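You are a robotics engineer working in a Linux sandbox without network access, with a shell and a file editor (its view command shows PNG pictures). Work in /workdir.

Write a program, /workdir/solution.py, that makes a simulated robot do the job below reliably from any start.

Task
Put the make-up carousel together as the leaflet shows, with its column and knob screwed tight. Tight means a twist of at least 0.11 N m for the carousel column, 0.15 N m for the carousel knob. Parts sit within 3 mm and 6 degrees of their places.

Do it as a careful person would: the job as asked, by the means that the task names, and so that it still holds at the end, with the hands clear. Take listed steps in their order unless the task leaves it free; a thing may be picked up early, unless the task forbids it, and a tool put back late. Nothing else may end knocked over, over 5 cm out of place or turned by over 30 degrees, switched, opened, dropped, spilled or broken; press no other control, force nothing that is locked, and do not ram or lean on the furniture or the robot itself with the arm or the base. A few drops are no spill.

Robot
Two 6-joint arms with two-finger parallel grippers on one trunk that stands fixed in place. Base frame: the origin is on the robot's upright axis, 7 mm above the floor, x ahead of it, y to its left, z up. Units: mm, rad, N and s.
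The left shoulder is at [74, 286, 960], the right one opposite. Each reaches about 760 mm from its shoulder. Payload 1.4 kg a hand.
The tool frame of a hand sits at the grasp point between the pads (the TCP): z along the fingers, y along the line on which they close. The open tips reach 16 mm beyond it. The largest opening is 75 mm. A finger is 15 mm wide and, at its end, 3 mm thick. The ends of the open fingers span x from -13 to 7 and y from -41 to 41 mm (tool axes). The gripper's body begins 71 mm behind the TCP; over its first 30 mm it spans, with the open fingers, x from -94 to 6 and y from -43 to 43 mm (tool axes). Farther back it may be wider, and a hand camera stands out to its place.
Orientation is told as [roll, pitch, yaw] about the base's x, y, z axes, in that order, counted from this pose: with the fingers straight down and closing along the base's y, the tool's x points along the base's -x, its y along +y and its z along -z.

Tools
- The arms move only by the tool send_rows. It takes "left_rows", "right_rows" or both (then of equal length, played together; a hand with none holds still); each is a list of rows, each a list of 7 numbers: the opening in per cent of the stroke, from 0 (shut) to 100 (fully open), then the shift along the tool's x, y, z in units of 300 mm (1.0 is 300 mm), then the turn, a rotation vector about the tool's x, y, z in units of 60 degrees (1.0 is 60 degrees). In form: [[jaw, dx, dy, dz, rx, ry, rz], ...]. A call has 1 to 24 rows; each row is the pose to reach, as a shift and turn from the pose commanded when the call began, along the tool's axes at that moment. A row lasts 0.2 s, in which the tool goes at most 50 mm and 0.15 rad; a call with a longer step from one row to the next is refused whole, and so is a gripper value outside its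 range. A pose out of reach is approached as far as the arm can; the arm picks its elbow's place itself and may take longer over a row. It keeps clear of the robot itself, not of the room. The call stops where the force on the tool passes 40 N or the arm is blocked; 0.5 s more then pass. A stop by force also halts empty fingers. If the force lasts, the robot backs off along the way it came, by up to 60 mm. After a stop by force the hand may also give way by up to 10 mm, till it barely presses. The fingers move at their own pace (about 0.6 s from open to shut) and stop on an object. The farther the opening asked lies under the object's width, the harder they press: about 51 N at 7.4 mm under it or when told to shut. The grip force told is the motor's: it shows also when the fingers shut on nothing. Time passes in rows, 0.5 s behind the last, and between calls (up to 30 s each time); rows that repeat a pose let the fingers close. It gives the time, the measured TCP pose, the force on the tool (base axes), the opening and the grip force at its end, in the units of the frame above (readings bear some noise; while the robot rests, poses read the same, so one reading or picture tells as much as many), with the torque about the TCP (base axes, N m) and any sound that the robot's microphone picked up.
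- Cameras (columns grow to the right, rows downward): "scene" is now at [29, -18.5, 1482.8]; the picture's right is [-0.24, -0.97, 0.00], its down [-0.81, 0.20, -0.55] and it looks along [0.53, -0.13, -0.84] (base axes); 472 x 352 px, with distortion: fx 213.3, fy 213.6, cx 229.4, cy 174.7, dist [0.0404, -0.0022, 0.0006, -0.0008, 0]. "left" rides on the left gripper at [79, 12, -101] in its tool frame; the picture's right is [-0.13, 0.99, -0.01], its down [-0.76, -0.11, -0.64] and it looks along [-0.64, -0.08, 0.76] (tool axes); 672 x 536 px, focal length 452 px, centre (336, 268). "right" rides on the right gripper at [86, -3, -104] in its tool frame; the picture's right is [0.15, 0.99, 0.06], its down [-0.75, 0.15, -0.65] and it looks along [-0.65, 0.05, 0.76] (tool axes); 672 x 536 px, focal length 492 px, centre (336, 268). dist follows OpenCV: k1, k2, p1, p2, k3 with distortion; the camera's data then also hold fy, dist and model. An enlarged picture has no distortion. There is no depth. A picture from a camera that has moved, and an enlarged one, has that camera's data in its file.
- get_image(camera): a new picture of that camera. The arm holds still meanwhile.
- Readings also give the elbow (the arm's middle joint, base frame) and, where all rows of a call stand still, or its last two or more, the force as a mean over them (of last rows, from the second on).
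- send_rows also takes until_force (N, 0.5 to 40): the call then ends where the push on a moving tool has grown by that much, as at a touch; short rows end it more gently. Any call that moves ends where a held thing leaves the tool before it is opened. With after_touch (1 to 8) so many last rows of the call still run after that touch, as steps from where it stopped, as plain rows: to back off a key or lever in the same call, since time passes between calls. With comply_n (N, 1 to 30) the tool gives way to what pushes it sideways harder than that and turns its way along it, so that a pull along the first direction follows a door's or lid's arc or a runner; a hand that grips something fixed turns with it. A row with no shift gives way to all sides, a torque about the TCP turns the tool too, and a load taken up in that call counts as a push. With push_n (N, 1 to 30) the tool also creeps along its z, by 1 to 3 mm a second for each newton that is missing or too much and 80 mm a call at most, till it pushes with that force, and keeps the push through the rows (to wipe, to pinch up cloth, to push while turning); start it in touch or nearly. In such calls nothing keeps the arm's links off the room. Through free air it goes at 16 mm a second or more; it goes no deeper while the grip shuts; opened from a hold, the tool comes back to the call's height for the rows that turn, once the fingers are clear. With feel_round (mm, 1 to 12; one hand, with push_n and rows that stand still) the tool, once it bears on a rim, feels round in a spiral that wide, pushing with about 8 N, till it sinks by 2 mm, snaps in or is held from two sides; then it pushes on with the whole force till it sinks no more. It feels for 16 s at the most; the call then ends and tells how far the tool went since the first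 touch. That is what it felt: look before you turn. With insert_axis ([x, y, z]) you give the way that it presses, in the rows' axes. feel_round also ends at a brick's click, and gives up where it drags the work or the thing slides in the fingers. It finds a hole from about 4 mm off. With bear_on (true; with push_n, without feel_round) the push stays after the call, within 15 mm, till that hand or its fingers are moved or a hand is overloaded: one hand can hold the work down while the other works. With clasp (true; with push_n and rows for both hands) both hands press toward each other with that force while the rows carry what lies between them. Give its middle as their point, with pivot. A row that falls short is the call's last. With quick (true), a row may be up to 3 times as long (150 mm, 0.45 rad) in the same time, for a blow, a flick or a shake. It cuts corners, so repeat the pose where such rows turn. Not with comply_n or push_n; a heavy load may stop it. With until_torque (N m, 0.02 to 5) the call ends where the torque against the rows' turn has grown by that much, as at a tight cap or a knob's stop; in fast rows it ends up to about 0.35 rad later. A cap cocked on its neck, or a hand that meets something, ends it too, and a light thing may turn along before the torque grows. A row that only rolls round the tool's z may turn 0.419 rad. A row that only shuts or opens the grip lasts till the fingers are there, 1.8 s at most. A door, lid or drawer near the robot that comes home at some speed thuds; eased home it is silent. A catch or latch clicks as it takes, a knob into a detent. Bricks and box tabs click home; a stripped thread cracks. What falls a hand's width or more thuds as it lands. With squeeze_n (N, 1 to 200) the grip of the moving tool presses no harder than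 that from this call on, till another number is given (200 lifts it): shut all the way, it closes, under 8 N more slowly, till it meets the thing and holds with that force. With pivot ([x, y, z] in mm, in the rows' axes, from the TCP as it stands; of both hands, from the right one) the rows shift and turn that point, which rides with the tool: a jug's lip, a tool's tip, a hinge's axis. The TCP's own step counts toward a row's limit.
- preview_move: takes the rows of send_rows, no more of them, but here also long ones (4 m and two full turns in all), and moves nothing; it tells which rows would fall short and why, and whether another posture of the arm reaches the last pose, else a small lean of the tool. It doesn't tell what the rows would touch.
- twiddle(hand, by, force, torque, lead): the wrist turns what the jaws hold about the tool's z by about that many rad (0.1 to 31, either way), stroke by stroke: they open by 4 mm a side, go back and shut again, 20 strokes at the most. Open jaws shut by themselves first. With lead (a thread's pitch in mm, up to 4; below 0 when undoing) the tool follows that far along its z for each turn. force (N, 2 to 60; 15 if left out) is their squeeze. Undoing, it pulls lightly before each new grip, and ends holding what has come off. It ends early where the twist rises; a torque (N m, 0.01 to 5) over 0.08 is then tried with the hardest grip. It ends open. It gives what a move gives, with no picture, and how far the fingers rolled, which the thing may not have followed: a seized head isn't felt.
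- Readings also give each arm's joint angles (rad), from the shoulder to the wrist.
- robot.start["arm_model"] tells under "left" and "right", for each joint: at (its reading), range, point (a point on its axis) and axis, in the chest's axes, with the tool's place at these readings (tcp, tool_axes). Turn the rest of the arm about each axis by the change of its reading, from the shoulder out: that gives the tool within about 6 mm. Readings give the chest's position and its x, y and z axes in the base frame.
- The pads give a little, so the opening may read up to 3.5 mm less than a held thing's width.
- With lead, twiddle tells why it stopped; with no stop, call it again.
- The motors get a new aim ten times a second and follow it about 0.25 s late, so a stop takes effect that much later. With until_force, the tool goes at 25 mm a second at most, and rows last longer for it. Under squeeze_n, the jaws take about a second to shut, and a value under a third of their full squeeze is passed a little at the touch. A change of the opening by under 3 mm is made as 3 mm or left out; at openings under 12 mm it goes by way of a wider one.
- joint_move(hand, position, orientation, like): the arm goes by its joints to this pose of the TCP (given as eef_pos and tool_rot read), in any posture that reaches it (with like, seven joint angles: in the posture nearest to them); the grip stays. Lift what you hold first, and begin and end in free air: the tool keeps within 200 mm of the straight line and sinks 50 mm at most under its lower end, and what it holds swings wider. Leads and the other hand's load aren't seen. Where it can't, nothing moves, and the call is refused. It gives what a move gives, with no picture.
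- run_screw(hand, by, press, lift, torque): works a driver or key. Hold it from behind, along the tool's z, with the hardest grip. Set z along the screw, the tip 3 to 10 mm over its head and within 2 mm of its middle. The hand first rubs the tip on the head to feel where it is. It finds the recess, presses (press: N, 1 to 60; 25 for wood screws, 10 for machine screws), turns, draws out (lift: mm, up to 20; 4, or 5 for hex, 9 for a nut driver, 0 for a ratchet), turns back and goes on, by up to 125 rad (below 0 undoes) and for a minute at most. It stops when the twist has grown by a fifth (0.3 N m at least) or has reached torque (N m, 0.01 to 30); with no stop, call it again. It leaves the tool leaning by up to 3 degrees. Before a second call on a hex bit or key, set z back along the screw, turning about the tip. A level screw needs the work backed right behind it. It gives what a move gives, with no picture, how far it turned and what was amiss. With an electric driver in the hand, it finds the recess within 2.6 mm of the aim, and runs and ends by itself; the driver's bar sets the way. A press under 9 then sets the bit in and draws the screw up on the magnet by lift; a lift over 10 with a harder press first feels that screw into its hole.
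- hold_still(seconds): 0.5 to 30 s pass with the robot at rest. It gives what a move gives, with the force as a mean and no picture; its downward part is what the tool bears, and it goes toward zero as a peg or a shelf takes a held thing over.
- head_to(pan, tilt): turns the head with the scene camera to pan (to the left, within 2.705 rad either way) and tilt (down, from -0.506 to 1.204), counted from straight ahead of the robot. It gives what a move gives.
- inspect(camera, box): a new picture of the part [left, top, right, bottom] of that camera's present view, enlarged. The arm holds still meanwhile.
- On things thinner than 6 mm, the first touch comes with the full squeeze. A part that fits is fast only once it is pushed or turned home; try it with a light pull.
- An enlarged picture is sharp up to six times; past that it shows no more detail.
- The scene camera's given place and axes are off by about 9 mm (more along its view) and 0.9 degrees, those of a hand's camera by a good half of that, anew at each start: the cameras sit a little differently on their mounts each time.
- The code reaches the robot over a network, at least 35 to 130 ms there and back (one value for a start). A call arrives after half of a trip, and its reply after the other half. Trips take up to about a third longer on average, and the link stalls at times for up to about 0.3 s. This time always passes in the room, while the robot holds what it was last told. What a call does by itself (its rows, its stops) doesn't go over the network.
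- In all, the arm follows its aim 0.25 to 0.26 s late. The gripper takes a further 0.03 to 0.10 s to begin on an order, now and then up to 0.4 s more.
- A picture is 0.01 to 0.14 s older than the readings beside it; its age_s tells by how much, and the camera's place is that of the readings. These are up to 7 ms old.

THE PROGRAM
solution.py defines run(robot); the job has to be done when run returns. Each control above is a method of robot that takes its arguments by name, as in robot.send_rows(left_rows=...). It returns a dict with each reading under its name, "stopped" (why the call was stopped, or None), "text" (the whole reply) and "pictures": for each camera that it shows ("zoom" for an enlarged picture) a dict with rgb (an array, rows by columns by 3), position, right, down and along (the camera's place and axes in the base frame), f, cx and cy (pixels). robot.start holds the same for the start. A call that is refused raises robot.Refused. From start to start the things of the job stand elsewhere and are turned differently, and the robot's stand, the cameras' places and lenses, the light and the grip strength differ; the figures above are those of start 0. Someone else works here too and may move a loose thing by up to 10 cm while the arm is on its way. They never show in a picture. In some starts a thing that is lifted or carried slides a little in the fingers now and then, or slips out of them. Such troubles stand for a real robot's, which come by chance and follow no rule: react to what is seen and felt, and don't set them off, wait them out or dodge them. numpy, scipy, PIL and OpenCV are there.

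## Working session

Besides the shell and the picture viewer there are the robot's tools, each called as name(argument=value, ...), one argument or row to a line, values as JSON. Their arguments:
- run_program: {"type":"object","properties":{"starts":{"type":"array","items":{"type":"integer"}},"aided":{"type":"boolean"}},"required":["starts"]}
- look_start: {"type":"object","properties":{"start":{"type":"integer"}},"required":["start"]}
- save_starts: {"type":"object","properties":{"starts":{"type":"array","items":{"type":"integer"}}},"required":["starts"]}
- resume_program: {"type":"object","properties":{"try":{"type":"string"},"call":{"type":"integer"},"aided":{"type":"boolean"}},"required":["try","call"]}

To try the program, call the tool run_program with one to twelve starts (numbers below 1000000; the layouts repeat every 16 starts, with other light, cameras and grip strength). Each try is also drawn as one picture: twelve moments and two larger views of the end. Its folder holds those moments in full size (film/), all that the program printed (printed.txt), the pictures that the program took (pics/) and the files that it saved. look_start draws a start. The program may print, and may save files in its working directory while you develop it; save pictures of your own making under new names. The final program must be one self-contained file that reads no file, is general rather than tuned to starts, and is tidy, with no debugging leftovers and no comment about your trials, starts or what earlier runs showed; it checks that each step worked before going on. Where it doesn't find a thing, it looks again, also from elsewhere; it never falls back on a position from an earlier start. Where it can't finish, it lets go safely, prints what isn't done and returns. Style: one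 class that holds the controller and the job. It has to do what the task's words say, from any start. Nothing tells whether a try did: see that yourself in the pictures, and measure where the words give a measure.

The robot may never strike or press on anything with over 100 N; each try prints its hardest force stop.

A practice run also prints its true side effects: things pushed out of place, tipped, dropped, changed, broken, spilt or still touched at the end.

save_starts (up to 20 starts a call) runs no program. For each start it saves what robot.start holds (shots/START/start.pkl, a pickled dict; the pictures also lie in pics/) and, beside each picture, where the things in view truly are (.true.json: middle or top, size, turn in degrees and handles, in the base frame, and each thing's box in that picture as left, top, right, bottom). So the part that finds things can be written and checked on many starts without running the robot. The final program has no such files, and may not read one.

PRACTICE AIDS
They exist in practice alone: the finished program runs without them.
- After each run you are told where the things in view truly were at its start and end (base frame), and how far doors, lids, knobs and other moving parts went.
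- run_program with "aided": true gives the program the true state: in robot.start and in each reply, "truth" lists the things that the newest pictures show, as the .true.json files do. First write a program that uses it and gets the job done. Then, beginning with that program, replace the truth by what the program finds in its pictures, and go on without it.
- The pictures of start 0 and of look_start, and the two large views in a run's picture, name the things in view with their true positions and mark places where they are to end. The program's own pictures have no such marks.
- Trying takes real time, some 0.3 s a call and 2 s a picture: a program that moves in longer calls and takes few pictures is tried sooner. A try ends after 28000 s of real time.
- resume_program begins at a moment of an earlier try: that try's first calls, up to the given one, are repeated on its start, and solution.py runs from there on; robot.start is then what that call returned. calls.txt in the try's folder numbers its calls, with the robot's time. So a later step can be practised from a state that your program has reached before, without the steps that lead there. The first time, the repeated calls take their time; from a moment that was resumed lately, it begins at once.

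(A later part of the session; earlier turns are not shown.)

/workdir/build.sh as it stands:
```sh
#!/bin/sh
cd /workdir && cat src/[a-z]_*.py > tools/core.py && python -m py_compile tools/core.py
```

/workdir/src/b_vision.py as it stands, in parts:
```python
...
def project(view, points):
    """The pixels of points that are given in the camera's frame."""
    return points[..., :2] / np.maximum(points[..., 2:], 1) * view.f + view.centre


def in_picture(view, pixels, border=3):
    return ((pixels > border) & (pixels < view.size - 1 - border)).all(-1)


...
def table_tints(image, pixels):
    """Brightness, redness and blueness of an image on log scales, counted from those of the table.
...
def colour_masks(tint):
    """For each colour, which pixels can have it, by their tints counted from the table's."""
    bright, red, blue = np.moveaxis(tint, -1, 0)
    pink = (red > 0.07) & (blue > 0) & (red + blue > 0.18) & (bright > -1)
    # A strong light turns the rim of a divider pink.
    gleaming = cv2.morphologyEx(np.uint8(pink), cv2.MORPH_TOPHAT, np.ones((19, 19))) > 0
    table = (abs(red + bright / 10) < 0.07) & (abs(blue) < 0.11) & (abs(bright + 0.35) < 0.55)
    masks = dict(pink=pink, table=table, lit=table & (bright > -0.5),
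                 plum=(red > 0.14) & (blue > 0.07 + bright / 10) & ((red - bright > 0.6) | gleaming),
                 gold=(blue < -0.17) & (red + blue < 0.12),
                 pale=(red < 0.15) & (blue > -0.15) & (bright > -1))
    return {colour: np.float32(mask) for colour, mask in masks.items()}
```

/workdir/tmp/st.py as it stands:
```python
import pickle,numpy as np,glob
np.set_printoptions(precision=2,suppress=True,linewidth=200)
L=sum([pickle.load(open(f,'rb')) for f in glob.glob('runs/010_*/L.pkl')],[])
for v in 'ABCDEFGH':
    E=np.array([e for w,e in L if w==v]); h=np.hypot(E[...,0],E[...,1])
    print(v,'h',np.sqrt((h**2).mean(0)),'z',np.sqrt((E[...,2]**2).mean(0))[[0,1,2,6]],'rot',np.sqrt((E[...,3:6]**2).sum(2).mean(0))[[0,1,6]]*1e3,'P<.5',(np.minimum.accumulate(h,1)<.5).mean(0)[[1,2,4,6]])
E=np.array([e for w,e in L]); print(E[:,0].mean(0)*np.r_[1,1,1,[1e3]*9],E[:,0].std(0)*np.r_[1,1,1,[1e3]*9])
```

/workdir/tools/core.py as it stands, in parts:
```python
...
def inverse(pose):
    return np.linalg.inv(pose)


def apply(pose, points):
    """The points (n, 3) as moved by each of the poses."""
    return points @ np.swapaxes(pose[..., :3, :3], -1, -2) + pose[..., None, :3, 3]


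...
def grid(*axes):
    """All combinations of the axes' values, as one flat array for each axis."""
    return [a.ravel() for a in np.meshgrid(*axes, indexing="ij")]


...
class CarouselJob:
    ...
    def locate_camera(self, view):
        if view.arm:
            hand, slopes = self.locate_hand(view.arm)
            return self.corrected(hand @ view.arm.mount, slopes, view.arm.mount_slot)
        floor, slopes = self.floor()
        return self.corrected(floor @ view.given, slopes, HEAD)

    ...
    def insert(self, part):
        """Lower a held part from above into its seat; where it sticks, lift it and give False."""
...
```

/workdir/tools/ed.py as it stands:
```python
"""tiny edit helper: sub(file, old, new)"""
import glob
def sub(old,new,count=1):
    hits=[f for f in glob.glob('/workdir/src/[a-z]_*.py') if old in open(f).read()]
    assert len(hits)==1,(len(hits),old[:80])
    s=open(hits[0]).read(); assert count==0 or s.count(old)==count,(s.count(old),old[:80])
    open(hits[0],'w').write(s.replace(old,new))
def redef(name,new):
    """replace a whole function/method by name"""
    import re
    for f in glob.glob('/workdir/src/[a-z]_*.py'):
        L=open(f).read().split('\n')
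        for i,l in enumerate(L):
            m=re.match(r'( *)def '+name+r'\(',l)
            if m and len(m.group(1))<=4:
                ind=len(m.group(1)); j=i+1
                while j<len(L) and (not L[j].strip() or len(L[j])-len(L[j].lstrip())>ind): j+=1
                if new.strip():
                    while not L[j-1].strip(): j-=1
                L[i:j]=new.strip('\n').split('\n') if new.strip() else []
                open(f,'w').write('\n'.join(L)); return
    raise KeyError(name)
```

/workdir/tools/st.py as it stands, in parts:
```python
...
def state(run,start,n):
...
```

```bash
cd /workdir && python - <<'E'
import sys; sys.path.insert(0,'tools')
from ed import *
sub('''    table = (abs(red + bright / 10) < 0.07) & (abs(blue) < 0.11) & (abs(bright + 0.35) < 0.55)
    masks = dict(pink=pink, table=table, lit=table & (bright > -0.5),
''','''    table = (abs(red + bright / 10) < 0.07) & (abs(blue) < 0.11) & (bright > -0.9)
    sheen, share = (cv2.blur(np.float32(table * value), (200, 200)) for value in (bright.clip(0, 0.2), 1))
    table &= (bright - 0.17) * share < sheen
    even = cv2.morphologyEx(bright, cv2.MORPH_GRADIENT, np.ones((4, 4))) < 0.2
    masks = dict(pink=pink, table=table, lit=table & even & (bright > -0.5),
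''')
E
./build.sh; python tmp/g2.py 37:1079:1 37:1015:1 37:1003:1 37:1060:1 37:1076:1 21:8:1 21:5:1 32:71:1 32:65:1 32:76:1 21:6:1 21:11:1 32:82:1 32:66:1 37:1031:1
```

```text
(no output)
```

View /workdir/tmp/a.png

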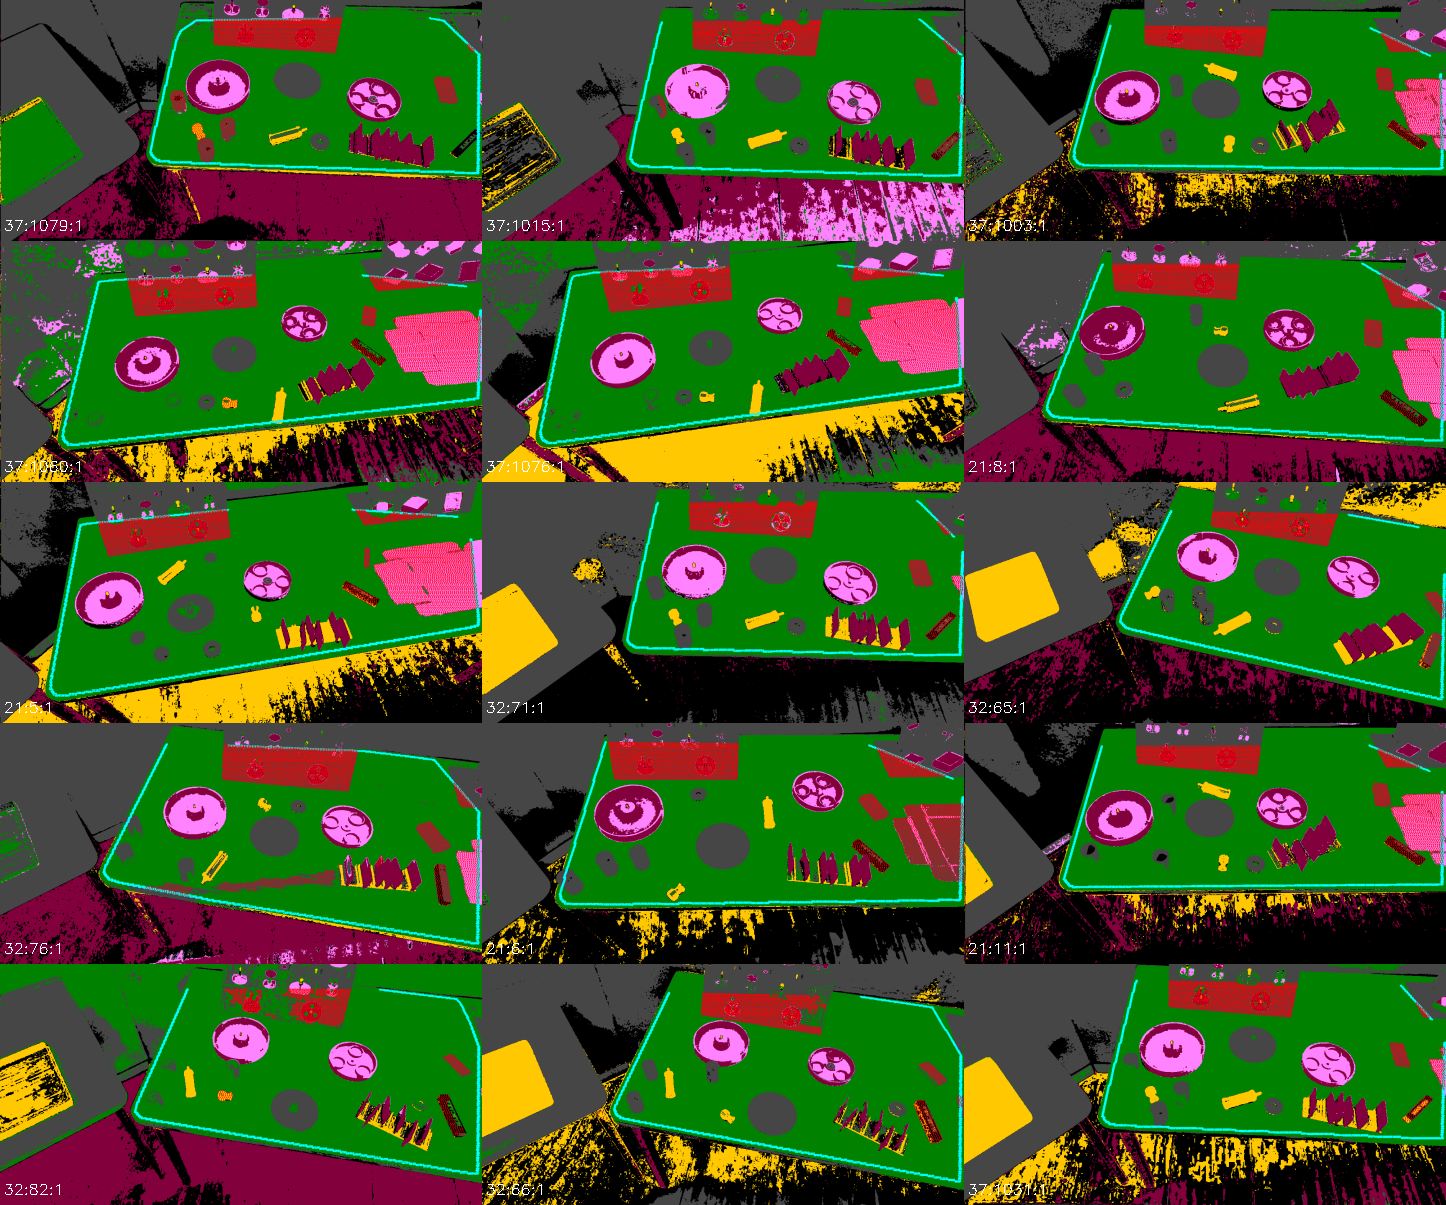

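```bash
cd /workdir && cat > tmp/g4.py <<'E'
import sys; sys.path.insert(0,'/workdir/tools')
from st import *
d='/workdir/runs/032_start76'; L=open(d+'/log.txt').read().split('\n')
n0=[int(l.split()[0]) for l in L if 'look H' in l and 'foo' in l and 'upp' in l and int(l.split()[0])<60][-1]
j,v=state(32,76,n0)
cv2.imwrite('tmp/a.png',cv2.resize(v.image,None,fx=.6,fy=.6,interpolation=cv2.INTER_AREA)[...,::-1].astype(np.uint8))
cam=inverse(j.locate_camera(v)[0]); x, y = grid(np.arange(420, 740, 4), np.arange(-500, 200, 4))
px=project(v,apply(cam,np.c_[x,y,0*x])); px=px[in_picture(v,px)]; t=table_tints(v.image,px)
for y in range(300,560,20): print(y,v.image[y,750].round(),t[y,750].round(2))
E
python tmp/g4.py
```

```text
300 [196. 173. 165.] [ 0.32 -0.1   0.33]
320 [205. 182. 174.] [ 0.37 -0.11  0.33]
340 [210. 186. 180.] [ 0.39 -0.1   0.35]
360 [197. 170. 160.] [ 0.3  -0.08  0.32]
380 [157. 125.  82.] [ 0.   -0.   -0.03]
400 [168. 136.  95.] [ 0.08 -0.02  0.03]
420 [171. 138.  93.] [ 0.1  -0.01 -0.  ]
440 [208. 175. 130.] [ 0.33 -0.05  0.09]
460 [199. 163. 117.] [ 0.26 -0.03  0.06]
480 [189. 157. 114.] [ 0.22 -0.04  0.07]
500 [170. 140.  99.] [ 0.11 -0.03  0.04]
520 [167. 137.  96.] [ 0.09 -0.03  0.03]
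540 [40. 24. 18.] [-1.53  0.23  0.14]
```

View /workdir/tmp/a.png

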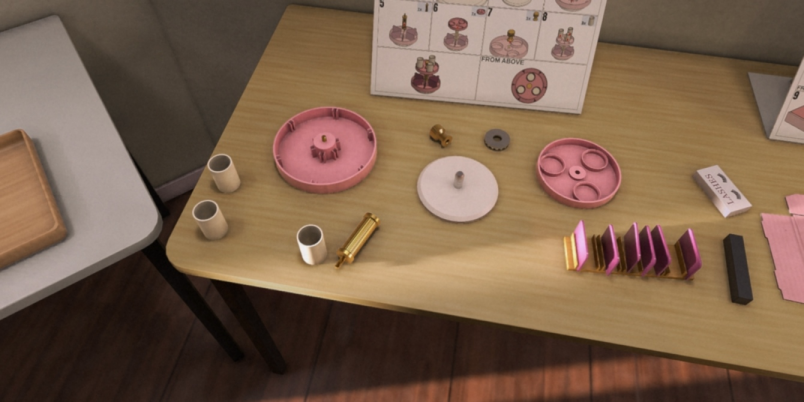

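```bash
cd /workdir && python - <<'E'
import sys; sys.path.insert(0,'tools')
from ed import *
sub('''    table = (abs(red + bright / 10) < 0.07) & (abs(blue) < 0.11) & (bright > -0.9)
    sheen, share = (cv2.blur(np.float32(table * value), (200, 200)) for value in (bright.clip(0, 0.2), 1))
    table &= (bright - 0.17) * share < sheen
    even = cv2.morphologyEx(bright, cv2.MORPH_GRADIENT, np.ones((4, 4))) < 0.2
    masks = dict(pink=pink, table=table, lit=table & even & (bright > -0.5),
''','''    table = (abs(red + bright / 10) < 0.07) & (abs(blue - bright.clip(0) / 10) < 0.11) & (bright > -0.9)
    # A bright patch of the table's tint is a thing if its edges are sharp, and light if they are soft.
    sheen, share = (cv2.blur(np.float32(table * value), (200, 200)) for value in (bright.clip(0, 0.2), 1))
    step = cv2.morphologyEx(bright, cv2.MORPH_GRADIENT, np.ones((4, 4)))
    table &= ((bright - 0.17) * share < sheen) | (cv2.dilate(step, np.ones((21, 21))) < 0.2)
    masks = dict(pink=pink, table=table, lit=table & (step < 0.2) & (bright > -0.5),
''')
E
./build.sh; python tmp/g2.py 37:1060:1 37:1076:1 21:5:1 32:76:1 32:82:1 32:66:1 21:2:1 32:70:1 21:7:1
```

```text
(no output)
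```

View /workdir/tmp/a.png

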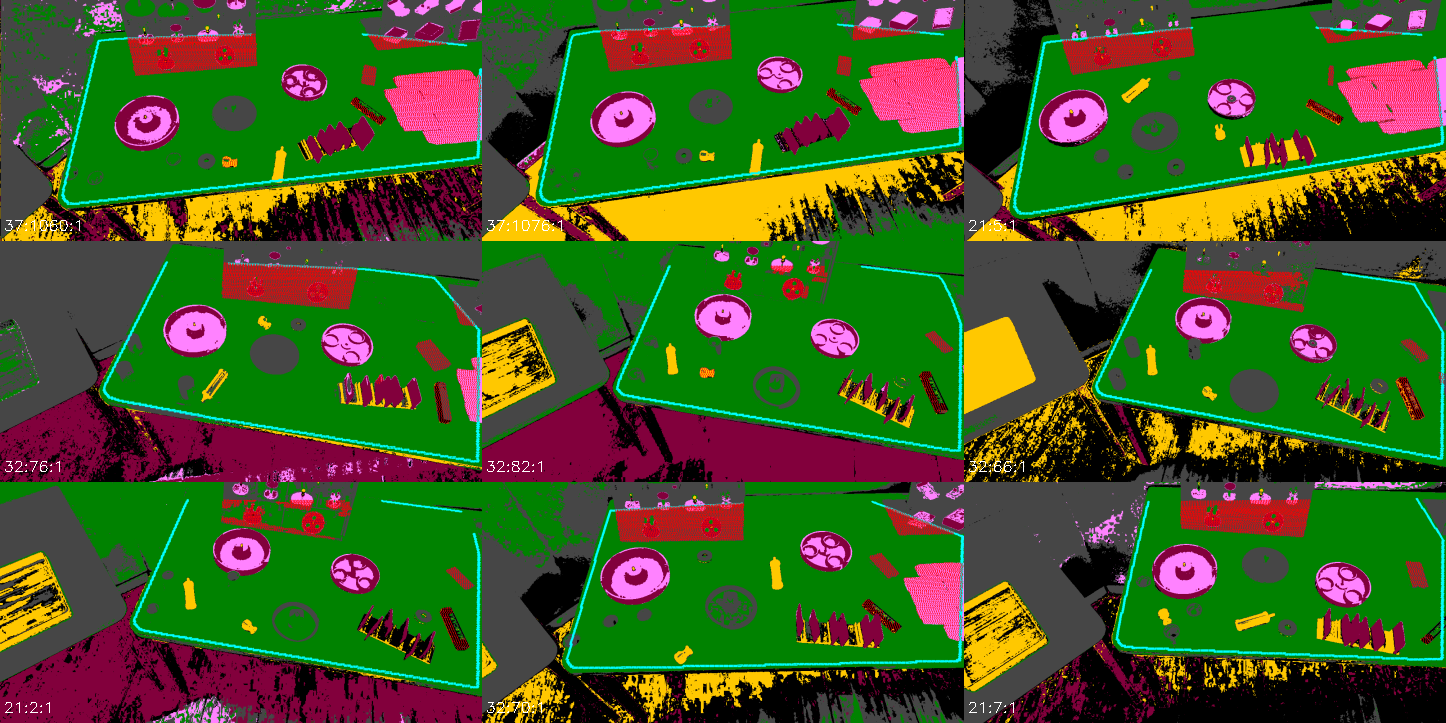

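```bash
cd /workdir && python - <<'E'
import sys; sys.path.insert(0,'tools')
from ed import *
sub('(abs(blue - bright.clip(0) / 10) < 0.11)','(abs(blue) < 0.11)')
E
./build.sh; timeout 570 python tools/t6.py $(ls -d runs/037_start* | sed 's/.*start/37:/') $(ls -d runs/032_start* | sed 's/.*start/32:/') $(ls -d runs/021_start* | sed 's/.*start/21:/') 2>&1 | grep -v "lost \[\] off \[\]" | cut -c1-150
```

```text
37:1003 6s lost [] off [('divider', 42)]
37:1076 4s lost ['knob'] off []
32:66 5s lost [] off [('divider', 62), ('divider', 48)]
32:76 4s lost [] off [('divider', 30)]
32:82 4s lost [] off [('divider', 58), ('divider', 44)]
21:11 5s lost [] off [('divider', 22), ('divider', 43)]
21:2 4s lost [] off [('divider', 12)]
21:7 4s lost [] off [('divider', 24), ('divider', 21)]
```

```bash
cd /workdir && cat src/f_job.py
```

```text
    # ------------------------------------------------------------ fitting

    def place_foot(self):
        """Set the foot where both arms can work on it."""
        self.next_part("foot")
        spot = self.choose_spot()
        self.reserved = np.r_[spot, self.lower.shape.radius * self.scale + 10][None]
        self.clear_ground(self.reserved, self.foot)
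        goals = shift(*spot)[None]
        self.take(self.foot, goals)
        self.set_down(self.foot, goals)
        self.confirm(self.foot)
        self.put(self.foot, shift(*self.foot.pose[:3, 3]), np.zeros(6), kept=(1, 1, 1, 1, 1, 0))
        self.foot.fitted = True

    def risk(self, part):
        """How likely it is that taking a part upsets others: through the holder, or at once."""
        if part.kind != "divider":
            return 0
        foot = apply(self.where(part), self.scale * segment_edge((-35, 0, 9), (35, 0, 9))[:, :3])
        play = 0 if self.holder.pose is None else self.distance(self.holder, foot).min()
        return min(self.grips_here(part)[1].min(), 40) - np.clip(play, -2, 6) + 10 * part.doubted

    def next_part(self, kind):
        """A part of a kind that is still to be fitted; it is searched for if need be."""
        for search in (self.survey, lambda: self.search(kind), None):
            parts = [part for part in self.known() if part.kind == kind and not part.fitted]
            if parts:
                begun = [part for part in parts if part.arm or part.parent]
                return begun[0] if begun else min(
                    parts, key=lambda part: self.risk(part) + self.mishaps ** 3 * self.random.random())
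            if search:
                search()
        raise RuntimeError(f"a {kind} is nowhere to be seen")

    def free_seats(self, kind):
        seats = self.scaled(PLACES[kind].seats)
        for part in self.of_kind(kind):
            if part.fitted:
                seats = seats[length((seats - part.seat)[:, :3, 3]) > 10]
        return seats

    def carrier_for(self, part):
        return self.of_kind(PLACES[part.kind].on)[0]

    def seat_of(self, part):
        """Where a part is to sit, in the world."""
        return self.where(self.carrier_for(part)) @ part.seat

    def offset(self, part):
        """A part's pose, counted from its seat."""
        return inverse(self.seat_of(part)) @ self.where(part)

    def lower_to(self, part, height, lean=None):
        """Lower a held part gently to a height over its seat; False if it sticks before.

        With a lean, it is kept in line with a spot that far from the seat's middle.
        """
        def offset():
            return (self.where(part) - self.seat_of(part))[:3, 3]

        aim = offset()[2]
        while offset()[2] > height:
            if aim < offset()[2] - 9:
                return False
            step = np.clip(offset()[2] - height, 2.5, 2.5 if lean is not None else 8)
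            aside = (0, 0) if lean is None else np.clip(0.6 * (lean - offset())[:2], -1.2, 1.2)
            self.nudge(part.arm, np.r_[aside, -step])
            aim -= step
        return True

    def on_stud(self, part):
        """Look whether a held part has come down round its stud, and hasn't swung aside in the fingers."""
        self.relax(part.arm)
        self.check_hold(part, self.lower, slip=1)
        offset = shift(z=-PLACES[part.kind].thread) @ self.offset(part)
        return length(offset[:3, 3]) < 5 and offset[2, 2] > np.cos(8 * DEG)

    def insert(self, part):
        """Lower a held part from above into its seat; where it sticks, lift it and give False."""
        arm, place = part.arm, PLACES[part.kind]
        mouth, plate = place.mouth * self.scale, part.kind == "divider"
        # A divider comes down clear of the hub, then finds its slot by leaning on it.
        outward = unit(self.where(self.carrier_for(part))[:3, :2] @ part.seat[:2, 3]) * plate
        for spare, tolerance in ((13, 1.5), (5, 0.8)):
            self.check_hold(part, self.carrier_for(part))
            self.steer(part, shift(*2 * outward + (mouth + spare) * UP) @ self.seat_of(part), tolerance)
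        if plate:
            self.nudge(arm, -2.5 * outward)
        self.lower_to(part, mouth + 0.5, -outward)
        for height, radii in ((mouth - 6, (3, 6)), (place.thread + 2.5, (3,))):
            # Circling would only spin the tier under a divider.
            for radius in () if plate else radii:
                if not self.lower_to(part, height):
                    self.nudge(arm, 5 * UP)
                    self.wiggle(arm, radius)
            if not self.lower_to(part, height):
                break
        self.loosen(self.foot, 0.5 * NUDGED)
        if self.offset(part)[2, 3] < place.thread + 4 and (not place.thread or self.on_stud(part)):
            return True
        self.steer(part, shift(z=mouth + 15 - self.offset(part)[2, 3]) @ self.where(part), pace=5)
        self.loosen(part, 0.5 * SLIPPED, self.hand(arm))
        return False

    def lay_on(self, kind):
        """Bring the next part of a kind to its seat, or to the start of its thread."""
        part, place = self.next_part(kind), PLACES[kind]
        carrier, seats = self.carrier_for(part), self.free_seats(kind)
        for _ in range(3):
            self.take(part, self.where(carrier) @ seats)
            arm, frame = part.arm, self.where(carrier)
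            part.seat = inverse(frame) @ self.bring_over(part, frame @ seats, place.mouth * self.scale + 28)
            if self.insert(part) or self.insert(part):
                break
            if kind == "divider":
                self.present(part)
        else:
            raise RuntimeError(f"the {kind} doesn't go into its seat")
        self.let_go(part, shift(z=place.thread) @ self.seat_of(part), (1, 1, 3, 0.04, 0.04, 0.04), carrier)
        self.check_seat(part, arm, place.thread)

    def confirm(self, part):
        """Make sure that a part was seen where it is thought to be."""
        if not part.seen:
            self.look(self.head_view(self.middle(part)), [part])
        if part.seen is False:
            raise RuntimeError(f"the {part.kind} isn't where it should be")

    def sits(self, part, thread):
        """Whether a part is in its seat, or on the start of its thread above it."""
        offset = shift(z=-thread) @ self.offset(part)
        angles = turn_vector(offset @ turn("z", -heading(offset) * (part.shape.fold == 1)))
        # A part that is down on a pin is in place, though it hides what it has pushed along.
        weights = (1, 1, 1) if part.kind in COUNTS else (0.2, 0.2, 1)
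        return length(offset[:3, 3] * weights) < 2.5 + thread / 3 and length(angles) < 5 * DEG

    def check_seat(self, part, arm, thread=0):
        """Look till a part is seen to sit right, and take it as fitted from then on."""
        part.fitted, views = False, self.views_of(part, arm)
        while not (part.seen and self.sits(part, thread)):
            view = next(views, None)
            if view is None:
                raise RuntimeError(f"the {part.kind} doesn't sit right")
            self.loosen(self.foot, 0.5 * NUDGED)
            self.loosen(part, (1, 1, 2, 0.03, 0.03, 0.03))
            self.look(view)
        spin = turn("z", heading(self.offset(part)) * (part.shape.fold > 2))
        if part is self.lower:
            self.foot.pose = shift(*(self.where(part) - self.seat_of(part))[:2, 3]) @ self.foot.pose
        self.put(part, shift(z=thread) @ self.seat_of(part) @ spin,
                 (0.3, 0.3, 0.4 + thread / 3, 0.005, 0.005, 0.01), part.parent,
                 kept=(0, 0, 0, 0, 0, part.shape.fold > 2))
        part.fitted = True

    # ------------------------------------------------------------ screwing

    def screwing_grips(self, arm, part, ignored=()):
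        """Rings of grips on a part's top, in clockwise order; and which the arm has room for."""
        style = part.style
        hands = style.hands[style.hands[:, 2, 2] < -0.6]
        grips = spins(48)[::-1] @ self.scaled(style.contacts[-1]) @ hands[:, None]
        poses = shift(z=[[[0]], [[-8]]]) @ self.where(part) @ grips
        free = np.isfinite(self.pose_costs(arm, poses, self.opening_for(style), (part, *ignored)))
        free &= joint_room(self.joints_at(arm, poses)) > 1.5 * JOINT_SPARE
        free &= joint_room(self.joints_at(arm, backed_off(poses, 45 * ABOVE))) > 0
        return grips, free.all(0)

    def tier_grips(self, tier):
        """Grips on a fitted tier: on the upper one's rim, or on the lower one's dividers from outside."""
        if tier is self.upper:
            return self.grips(tier, tier.style).poses.reshape(-1, 4, 4)
        spin, depth, tilt = grid((0, np.pi), (10, 22), np.r_[-55:-30:5, 45:80:5] * DEG)
        return (self.scaled(SLOTS[:, None] @ shift(depth, 0, 38)) @ turn("z", spin) @ TOOL_DOWN
                @ turn("y", -tilt) @ shift(1.5, 0, -10)).reshape(-1, 4, 4)

    def plan_brace(self, arm, part):
        """The grip on the lower tier that leaves an arm most room, and if loose parts block it."""
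        helper, braces = self.other(arm), self.tier_grips(self.lower)
        grips, good = self.screwing_grips(arm, part, (helper,))
        swept = self.balls_at(arm, self.where(part) @ grips[good], STROKE)
        poses = self.where(self.lower) @ braces
        now, cleared = (self.approach_costs(helper, poses, PINCH, (arm, *ignored), RISE * BEHIND)
                        for ignored in ((), self.movable()))
        costs = np.minimum(now, cleared + 3)
        for k in np.flatnonzero(np.isfinite(costs)):
            free = good.copy()
            free[good] = ball_gaps(swept, self.balls_at(helper, poses[k], 3)).min(-1) > ARMS_APART + 5
            costs[k] += 40 / (len(best_stroke(grips, free)) + 1)
        if np.isinf(costs.min()):
            raise RuntimeError("there is no room to hold the carousel")
        return braces[costs.argmin()], np.isinf(now[costs.argmin()])

    def brace(self, arm, part):
        """Have the other hand hold the lower tier while an arm screws a part."""
        helper = self.other(arm)
        grip, blocked = self.plan_brace(arm, part)
        if blocked:
            hand = self.where(self.lower) @ grip
            balls = np.vstack([self.balls_at(helper, backed_off(hand, share * RISE * BEHIND), STROKE)
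                               for share in (0, 0.5, 1)])
            self.clear_ground(balls[balls[:, 2] - balls[:, 3] < 75] + (0, 0, 0, 5))
            self.park(arm)
        self.reach_for(helper, self.lower, grip, PINCH, RISE * BEHIND)
        self.set_jaw(helper, 0, 45)
        if helper.opening < 0.8:
            raise RuntimeError("the fingers missed the divider")

    def sweep(self, arm, poses, **options):
        """Take the hand through poses, pressing down a little and losing its sideways lag."""
        lag = (arm.aim - arm.read)[:3, 3]
        self.play(arm, [shift(*lag[:2] * fade, -4) @ self.reading_for(arm, pose)
                        for pose, fade in zip(poses, np.linspace(1, 0, len(poses)))], **options)

    def run_down(self, arm, part):
        """Turn a part stroke by stroke; True once it withstands the twist.

        A stroke starts with a firm grip, which tightens a part that is down. It goes
        on with a light one, which slips where the part meets its seat.
        """
        grips = best_stroke(*self.screwing_grips(arm, part))
        if len(grips) < 7:
            raise RuntimeError(f"there is no room to turn the {part.kind}")
        opening = self.opening_for(part.style)
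        self.reach_for(arm, part, grips[0], opening, 45 * ABOVE)
        for turns in np.arange(0, MOST_TURNS, (len(grips) - 1) / 48):
            height = max(PLACES[part.kind].thread - PITCH * turns, 0)
            poses = shift(z=height - self.offset(part)[2, 3]) @ self.where(part) @ grips
            self.settle(arm, poses[0], 1.5)
            self.set_jaw(arm, 0)
            if arm.opening < 0.7 * part.style.width:
                raise RuntimeError(f"the fingers missed the {part.kind}")
            for step in range(1, 6):
                self.sweep(arm, poses[[step, step]])
                twist = self.reply[arm.name + "_wrist_torque"][2]
                if twist < SNUG and step > 1:
                    break
                if twist > TIGHT or step == 5:
                    return True
            self.sweep(arm, poses[step:], squeeze_n=10)
            self.relax(arm)
            self.set_jaw(arm, opening)
            reached = length(turn_vector(inverse(poses) @ self.hand(arm))).argmin()
            self.sweep(arm, poses[reached::-1])
        return False

    def misalignment(self, tier):
        """Look how far a tier is turned from its heading, give or take sixths of a turn."""
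        view = self.head_view(self.middle(tier))
        self.observe_turn(view, tier)
        self.look(view)
        if tier is self.lower:
            return wrap(heading(self.where(tier)) - SIDEWAYS, 60 * DEG)
        angle = heading(self.offset(tier))
        tier.seat = tier.seat @ turn("z", angle - wrap(angle, 60 * DEG))
        return wrap(angle, 60 * DEG)

    def align(self, tier, arms, tolerance):
        """Swing a tier round its axis to its heading, with one of the arms."""
        grips = self.tier_grips(tier)
        for _ in range(3):
            for arm in arms:
                self.park(arm)
            turns = turn("z", -self.misalignment(tier) * np.arange(3) / 2)
            if abs(heading(turns[-1])) < tolerance:
                return
            hands = self.where(tier) @ turns[::2, None] @ grips
            costs = np.sum([lean_costs(hands) + self.approach_costs(arm, hands, PINCH, (), RISE * BEHIND)
                            for arm in arms], 1)
            if np.isinf(costs.min()):
                return
            side, way = np.unravel_index(costs.argmin(), costs.shape)
            arm, grip = arms[side], grips[way]
            self.reach_for(arm, tier, grip, PINCH, RISE * BEHIND)
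            self.set_jaw(arm, 0, 10)
            for pose in self.where(tier) @ turns[1:]:
                self.move(arm, pose @ grip, 4)
            self.settle(arm, pose @ grip, 1.5)
            self.put(tier, pose, (0.3, 0.3, 0.3, 0.005, 0.005, 0.05), tier.parent)
            self.loosen(self.foot, 0.5 * NUDGED)
            self.back_off(arm, PINCH, RISE * BEHIND)
        self.park(arm)

    def screw(self, kind):
        """Screw a part tight, while the other hand keeps the carousel from turning along."""
        part = self.of_kind(kind)[0]
        arm = self.nearest_arm(part)
        arm, helper = (arm, self.other(arm)) if self.mishaps % 4 < 2 else (self.other(arm), arm)
        if part.seen is False:
            self.check_seat(part, arm, PLACES[kind].thread / 2)
        self.align(self.lower, self.arms, 4.5 * DEG)
        self.brace(arm, part)
        if part is self.knob:
            self.align(self.upper, [arm], 3.5 * DEG)
        tight = self.run_down(arm, part)
        self.loosen(self.foot, 0.5 * NUDGED)
        self.back_off(arm, self.opening_for(part.style))
        self.back_off(helper, PINCH, RISE * BEHIND)
        self.park(helper)
        if not tight:
            raise RuntimeError(f"the {kind} doesn't get tight")
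        self.put(part, self.seat_of(part), (0.5, 0.5, 3, 0.02, 0.02, 0), part.parent)
        self.set_jaw(arm, STROKE)
        self.look(self.hand_view(arm))
        self.check_seat(part, arm)
        part.tight = True
        self.survey()

    # ------------------------------------------------------------ the whole job

    def search(self, kind):
        """Look over the table with the hands' cameras till a loose part of a kind shows."""
        for arm, x, y in itertools.product(self.arms[::-1], (420, 600), (90, 320)):
            poses = self.viewpoints(arm, np.array([x, y * arm.side, 0]), 380)
            if len(poses) and not any(part.kind == kind for part in self.loose()):
                self.park(self.other(arm))
                arm.jaw = STROKE
                self.travel(arm, poses[(poses @ arm.mount)[:, 2, 2].argmin()])
                view = self.hand_view(arm)
                self.look(view)
                self.find_all(view)

    def prepare(self):
        """Find the parts, and learn the errors of the arms and cameras on them."""
        self.note(self.robot.head_to(pan=0, tilt=0.97))
        self.survey()
        if len(self.known()) < 5:
            raise RuntimeError("the parts are not to be seen")
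        for arm in self.arms:
            self.calibrate(arm)
        self.survey()
        self.prepared = True

    def withdraw(self, arm):
        """Open the fingers a little and draw them away from things, the way that has most room."""
        opening = min(arm.opening + 14, STROKE)
        aways = 50 * np.array([ABOVE, BEHIND, (ABOVE + BEHIND) / 2])
        poses = np.array([[backed_off(self.hand(arm), share * away) for share in (0.3, 0.6, 1)]
                          for away in aways])
        gaps = self.gaps(arm, move_balls(poses, self.moving_balls(arm, opening))).min(2)
        self.back_off(arm, opening, aways[np.minimum(gaps, 10).sum(1).argmax()])

    def recover(self):
        """After a mishap: get the hands clear and see anew where everything is."""
        for arm in sorted(self.arms, key=lambda arm: -arm.read[2, 3]):
            part, gap = self.held(arm), self.gaps(arm, self.robot_balls(arm)).min()
            if part:
                self.set_jaw(arm, 0, part.style.squeeze)
                if not self.still_held(part):
                    self.lose(part)
            if self.held(arm):
                self.move(arm, shift(z=40 * (gap < 60)) @ self.hand(arm))
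                if part.kind == "divider":
                    return
                self.set_down(part, self.resting_places(part))
            elif gap < 20:
                self.withdraw(arm)
        self.survey()

    def check_work(self):
        """Make sure that the fitted parts still sit right, and get the hands clear."""
        self.survey()
        for part in [part for part in self.known() if part.parent and part.seen is False]:
            self.check_seat(part, self.nearest_arm(part))
        for arm in self.arms:
            self.park(arm)

    def give_up(self):
        """Leave what the hands hold on the table, and get them clear."""
        self.recover()
        for arm in self.arms:
            if self.held(arm):
                self.set_down(self.held(arm), self.resting_places(self.held(arm)))
            self.park(arm)

    def persist(self, step, *arguments):
        """Carry a step out, starting over after mishaps; False if it doesn't succeed."""
        for self.mishaps in range(ATTEMPTS):
            try:
                if self.mishaps:
                    self.recover()
                step(*arguments)
                return True
            except (RuntimeError, ValueError, self.robot.Refused) as trouble:
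                print(f"Trouble: {trouble}.")
        return False

    def steps_left(self):
        """What is still to be done, in the leaflet's order."""
        steps = [] if self.prepared else [("finding the parts", self.prepare)]
        if not self.foot.fitted:
            steps.append(("placing the foot", self.place_foot))
        for kind, place in PLACES.items():
            for part in self.of_kind(kind):
                if not part.fitted:
                    steps.append((f"fitting the {kind}", self.lay_on, kind))
                if place.thread and not part.tight:
                    steps.append((f"tightening the {kind}", self.screw, kind))
        return steps

    def run(self):
        for _ in range(MOST_STEPS):
            if not self.steps_left():
                self.persist(self.check_work)
            if not (self.steps_left() and self.persist(*self.steps_left()[0][1:])):
                break
        left = ", ".join(step[0] for step in self.steps_left())
        if left:
            self.persist(self.give_up)
        print(f"Not done: {left}." if left else "The carousel is built.")


def run(robot):
    CarouselJob(robot).run()
```

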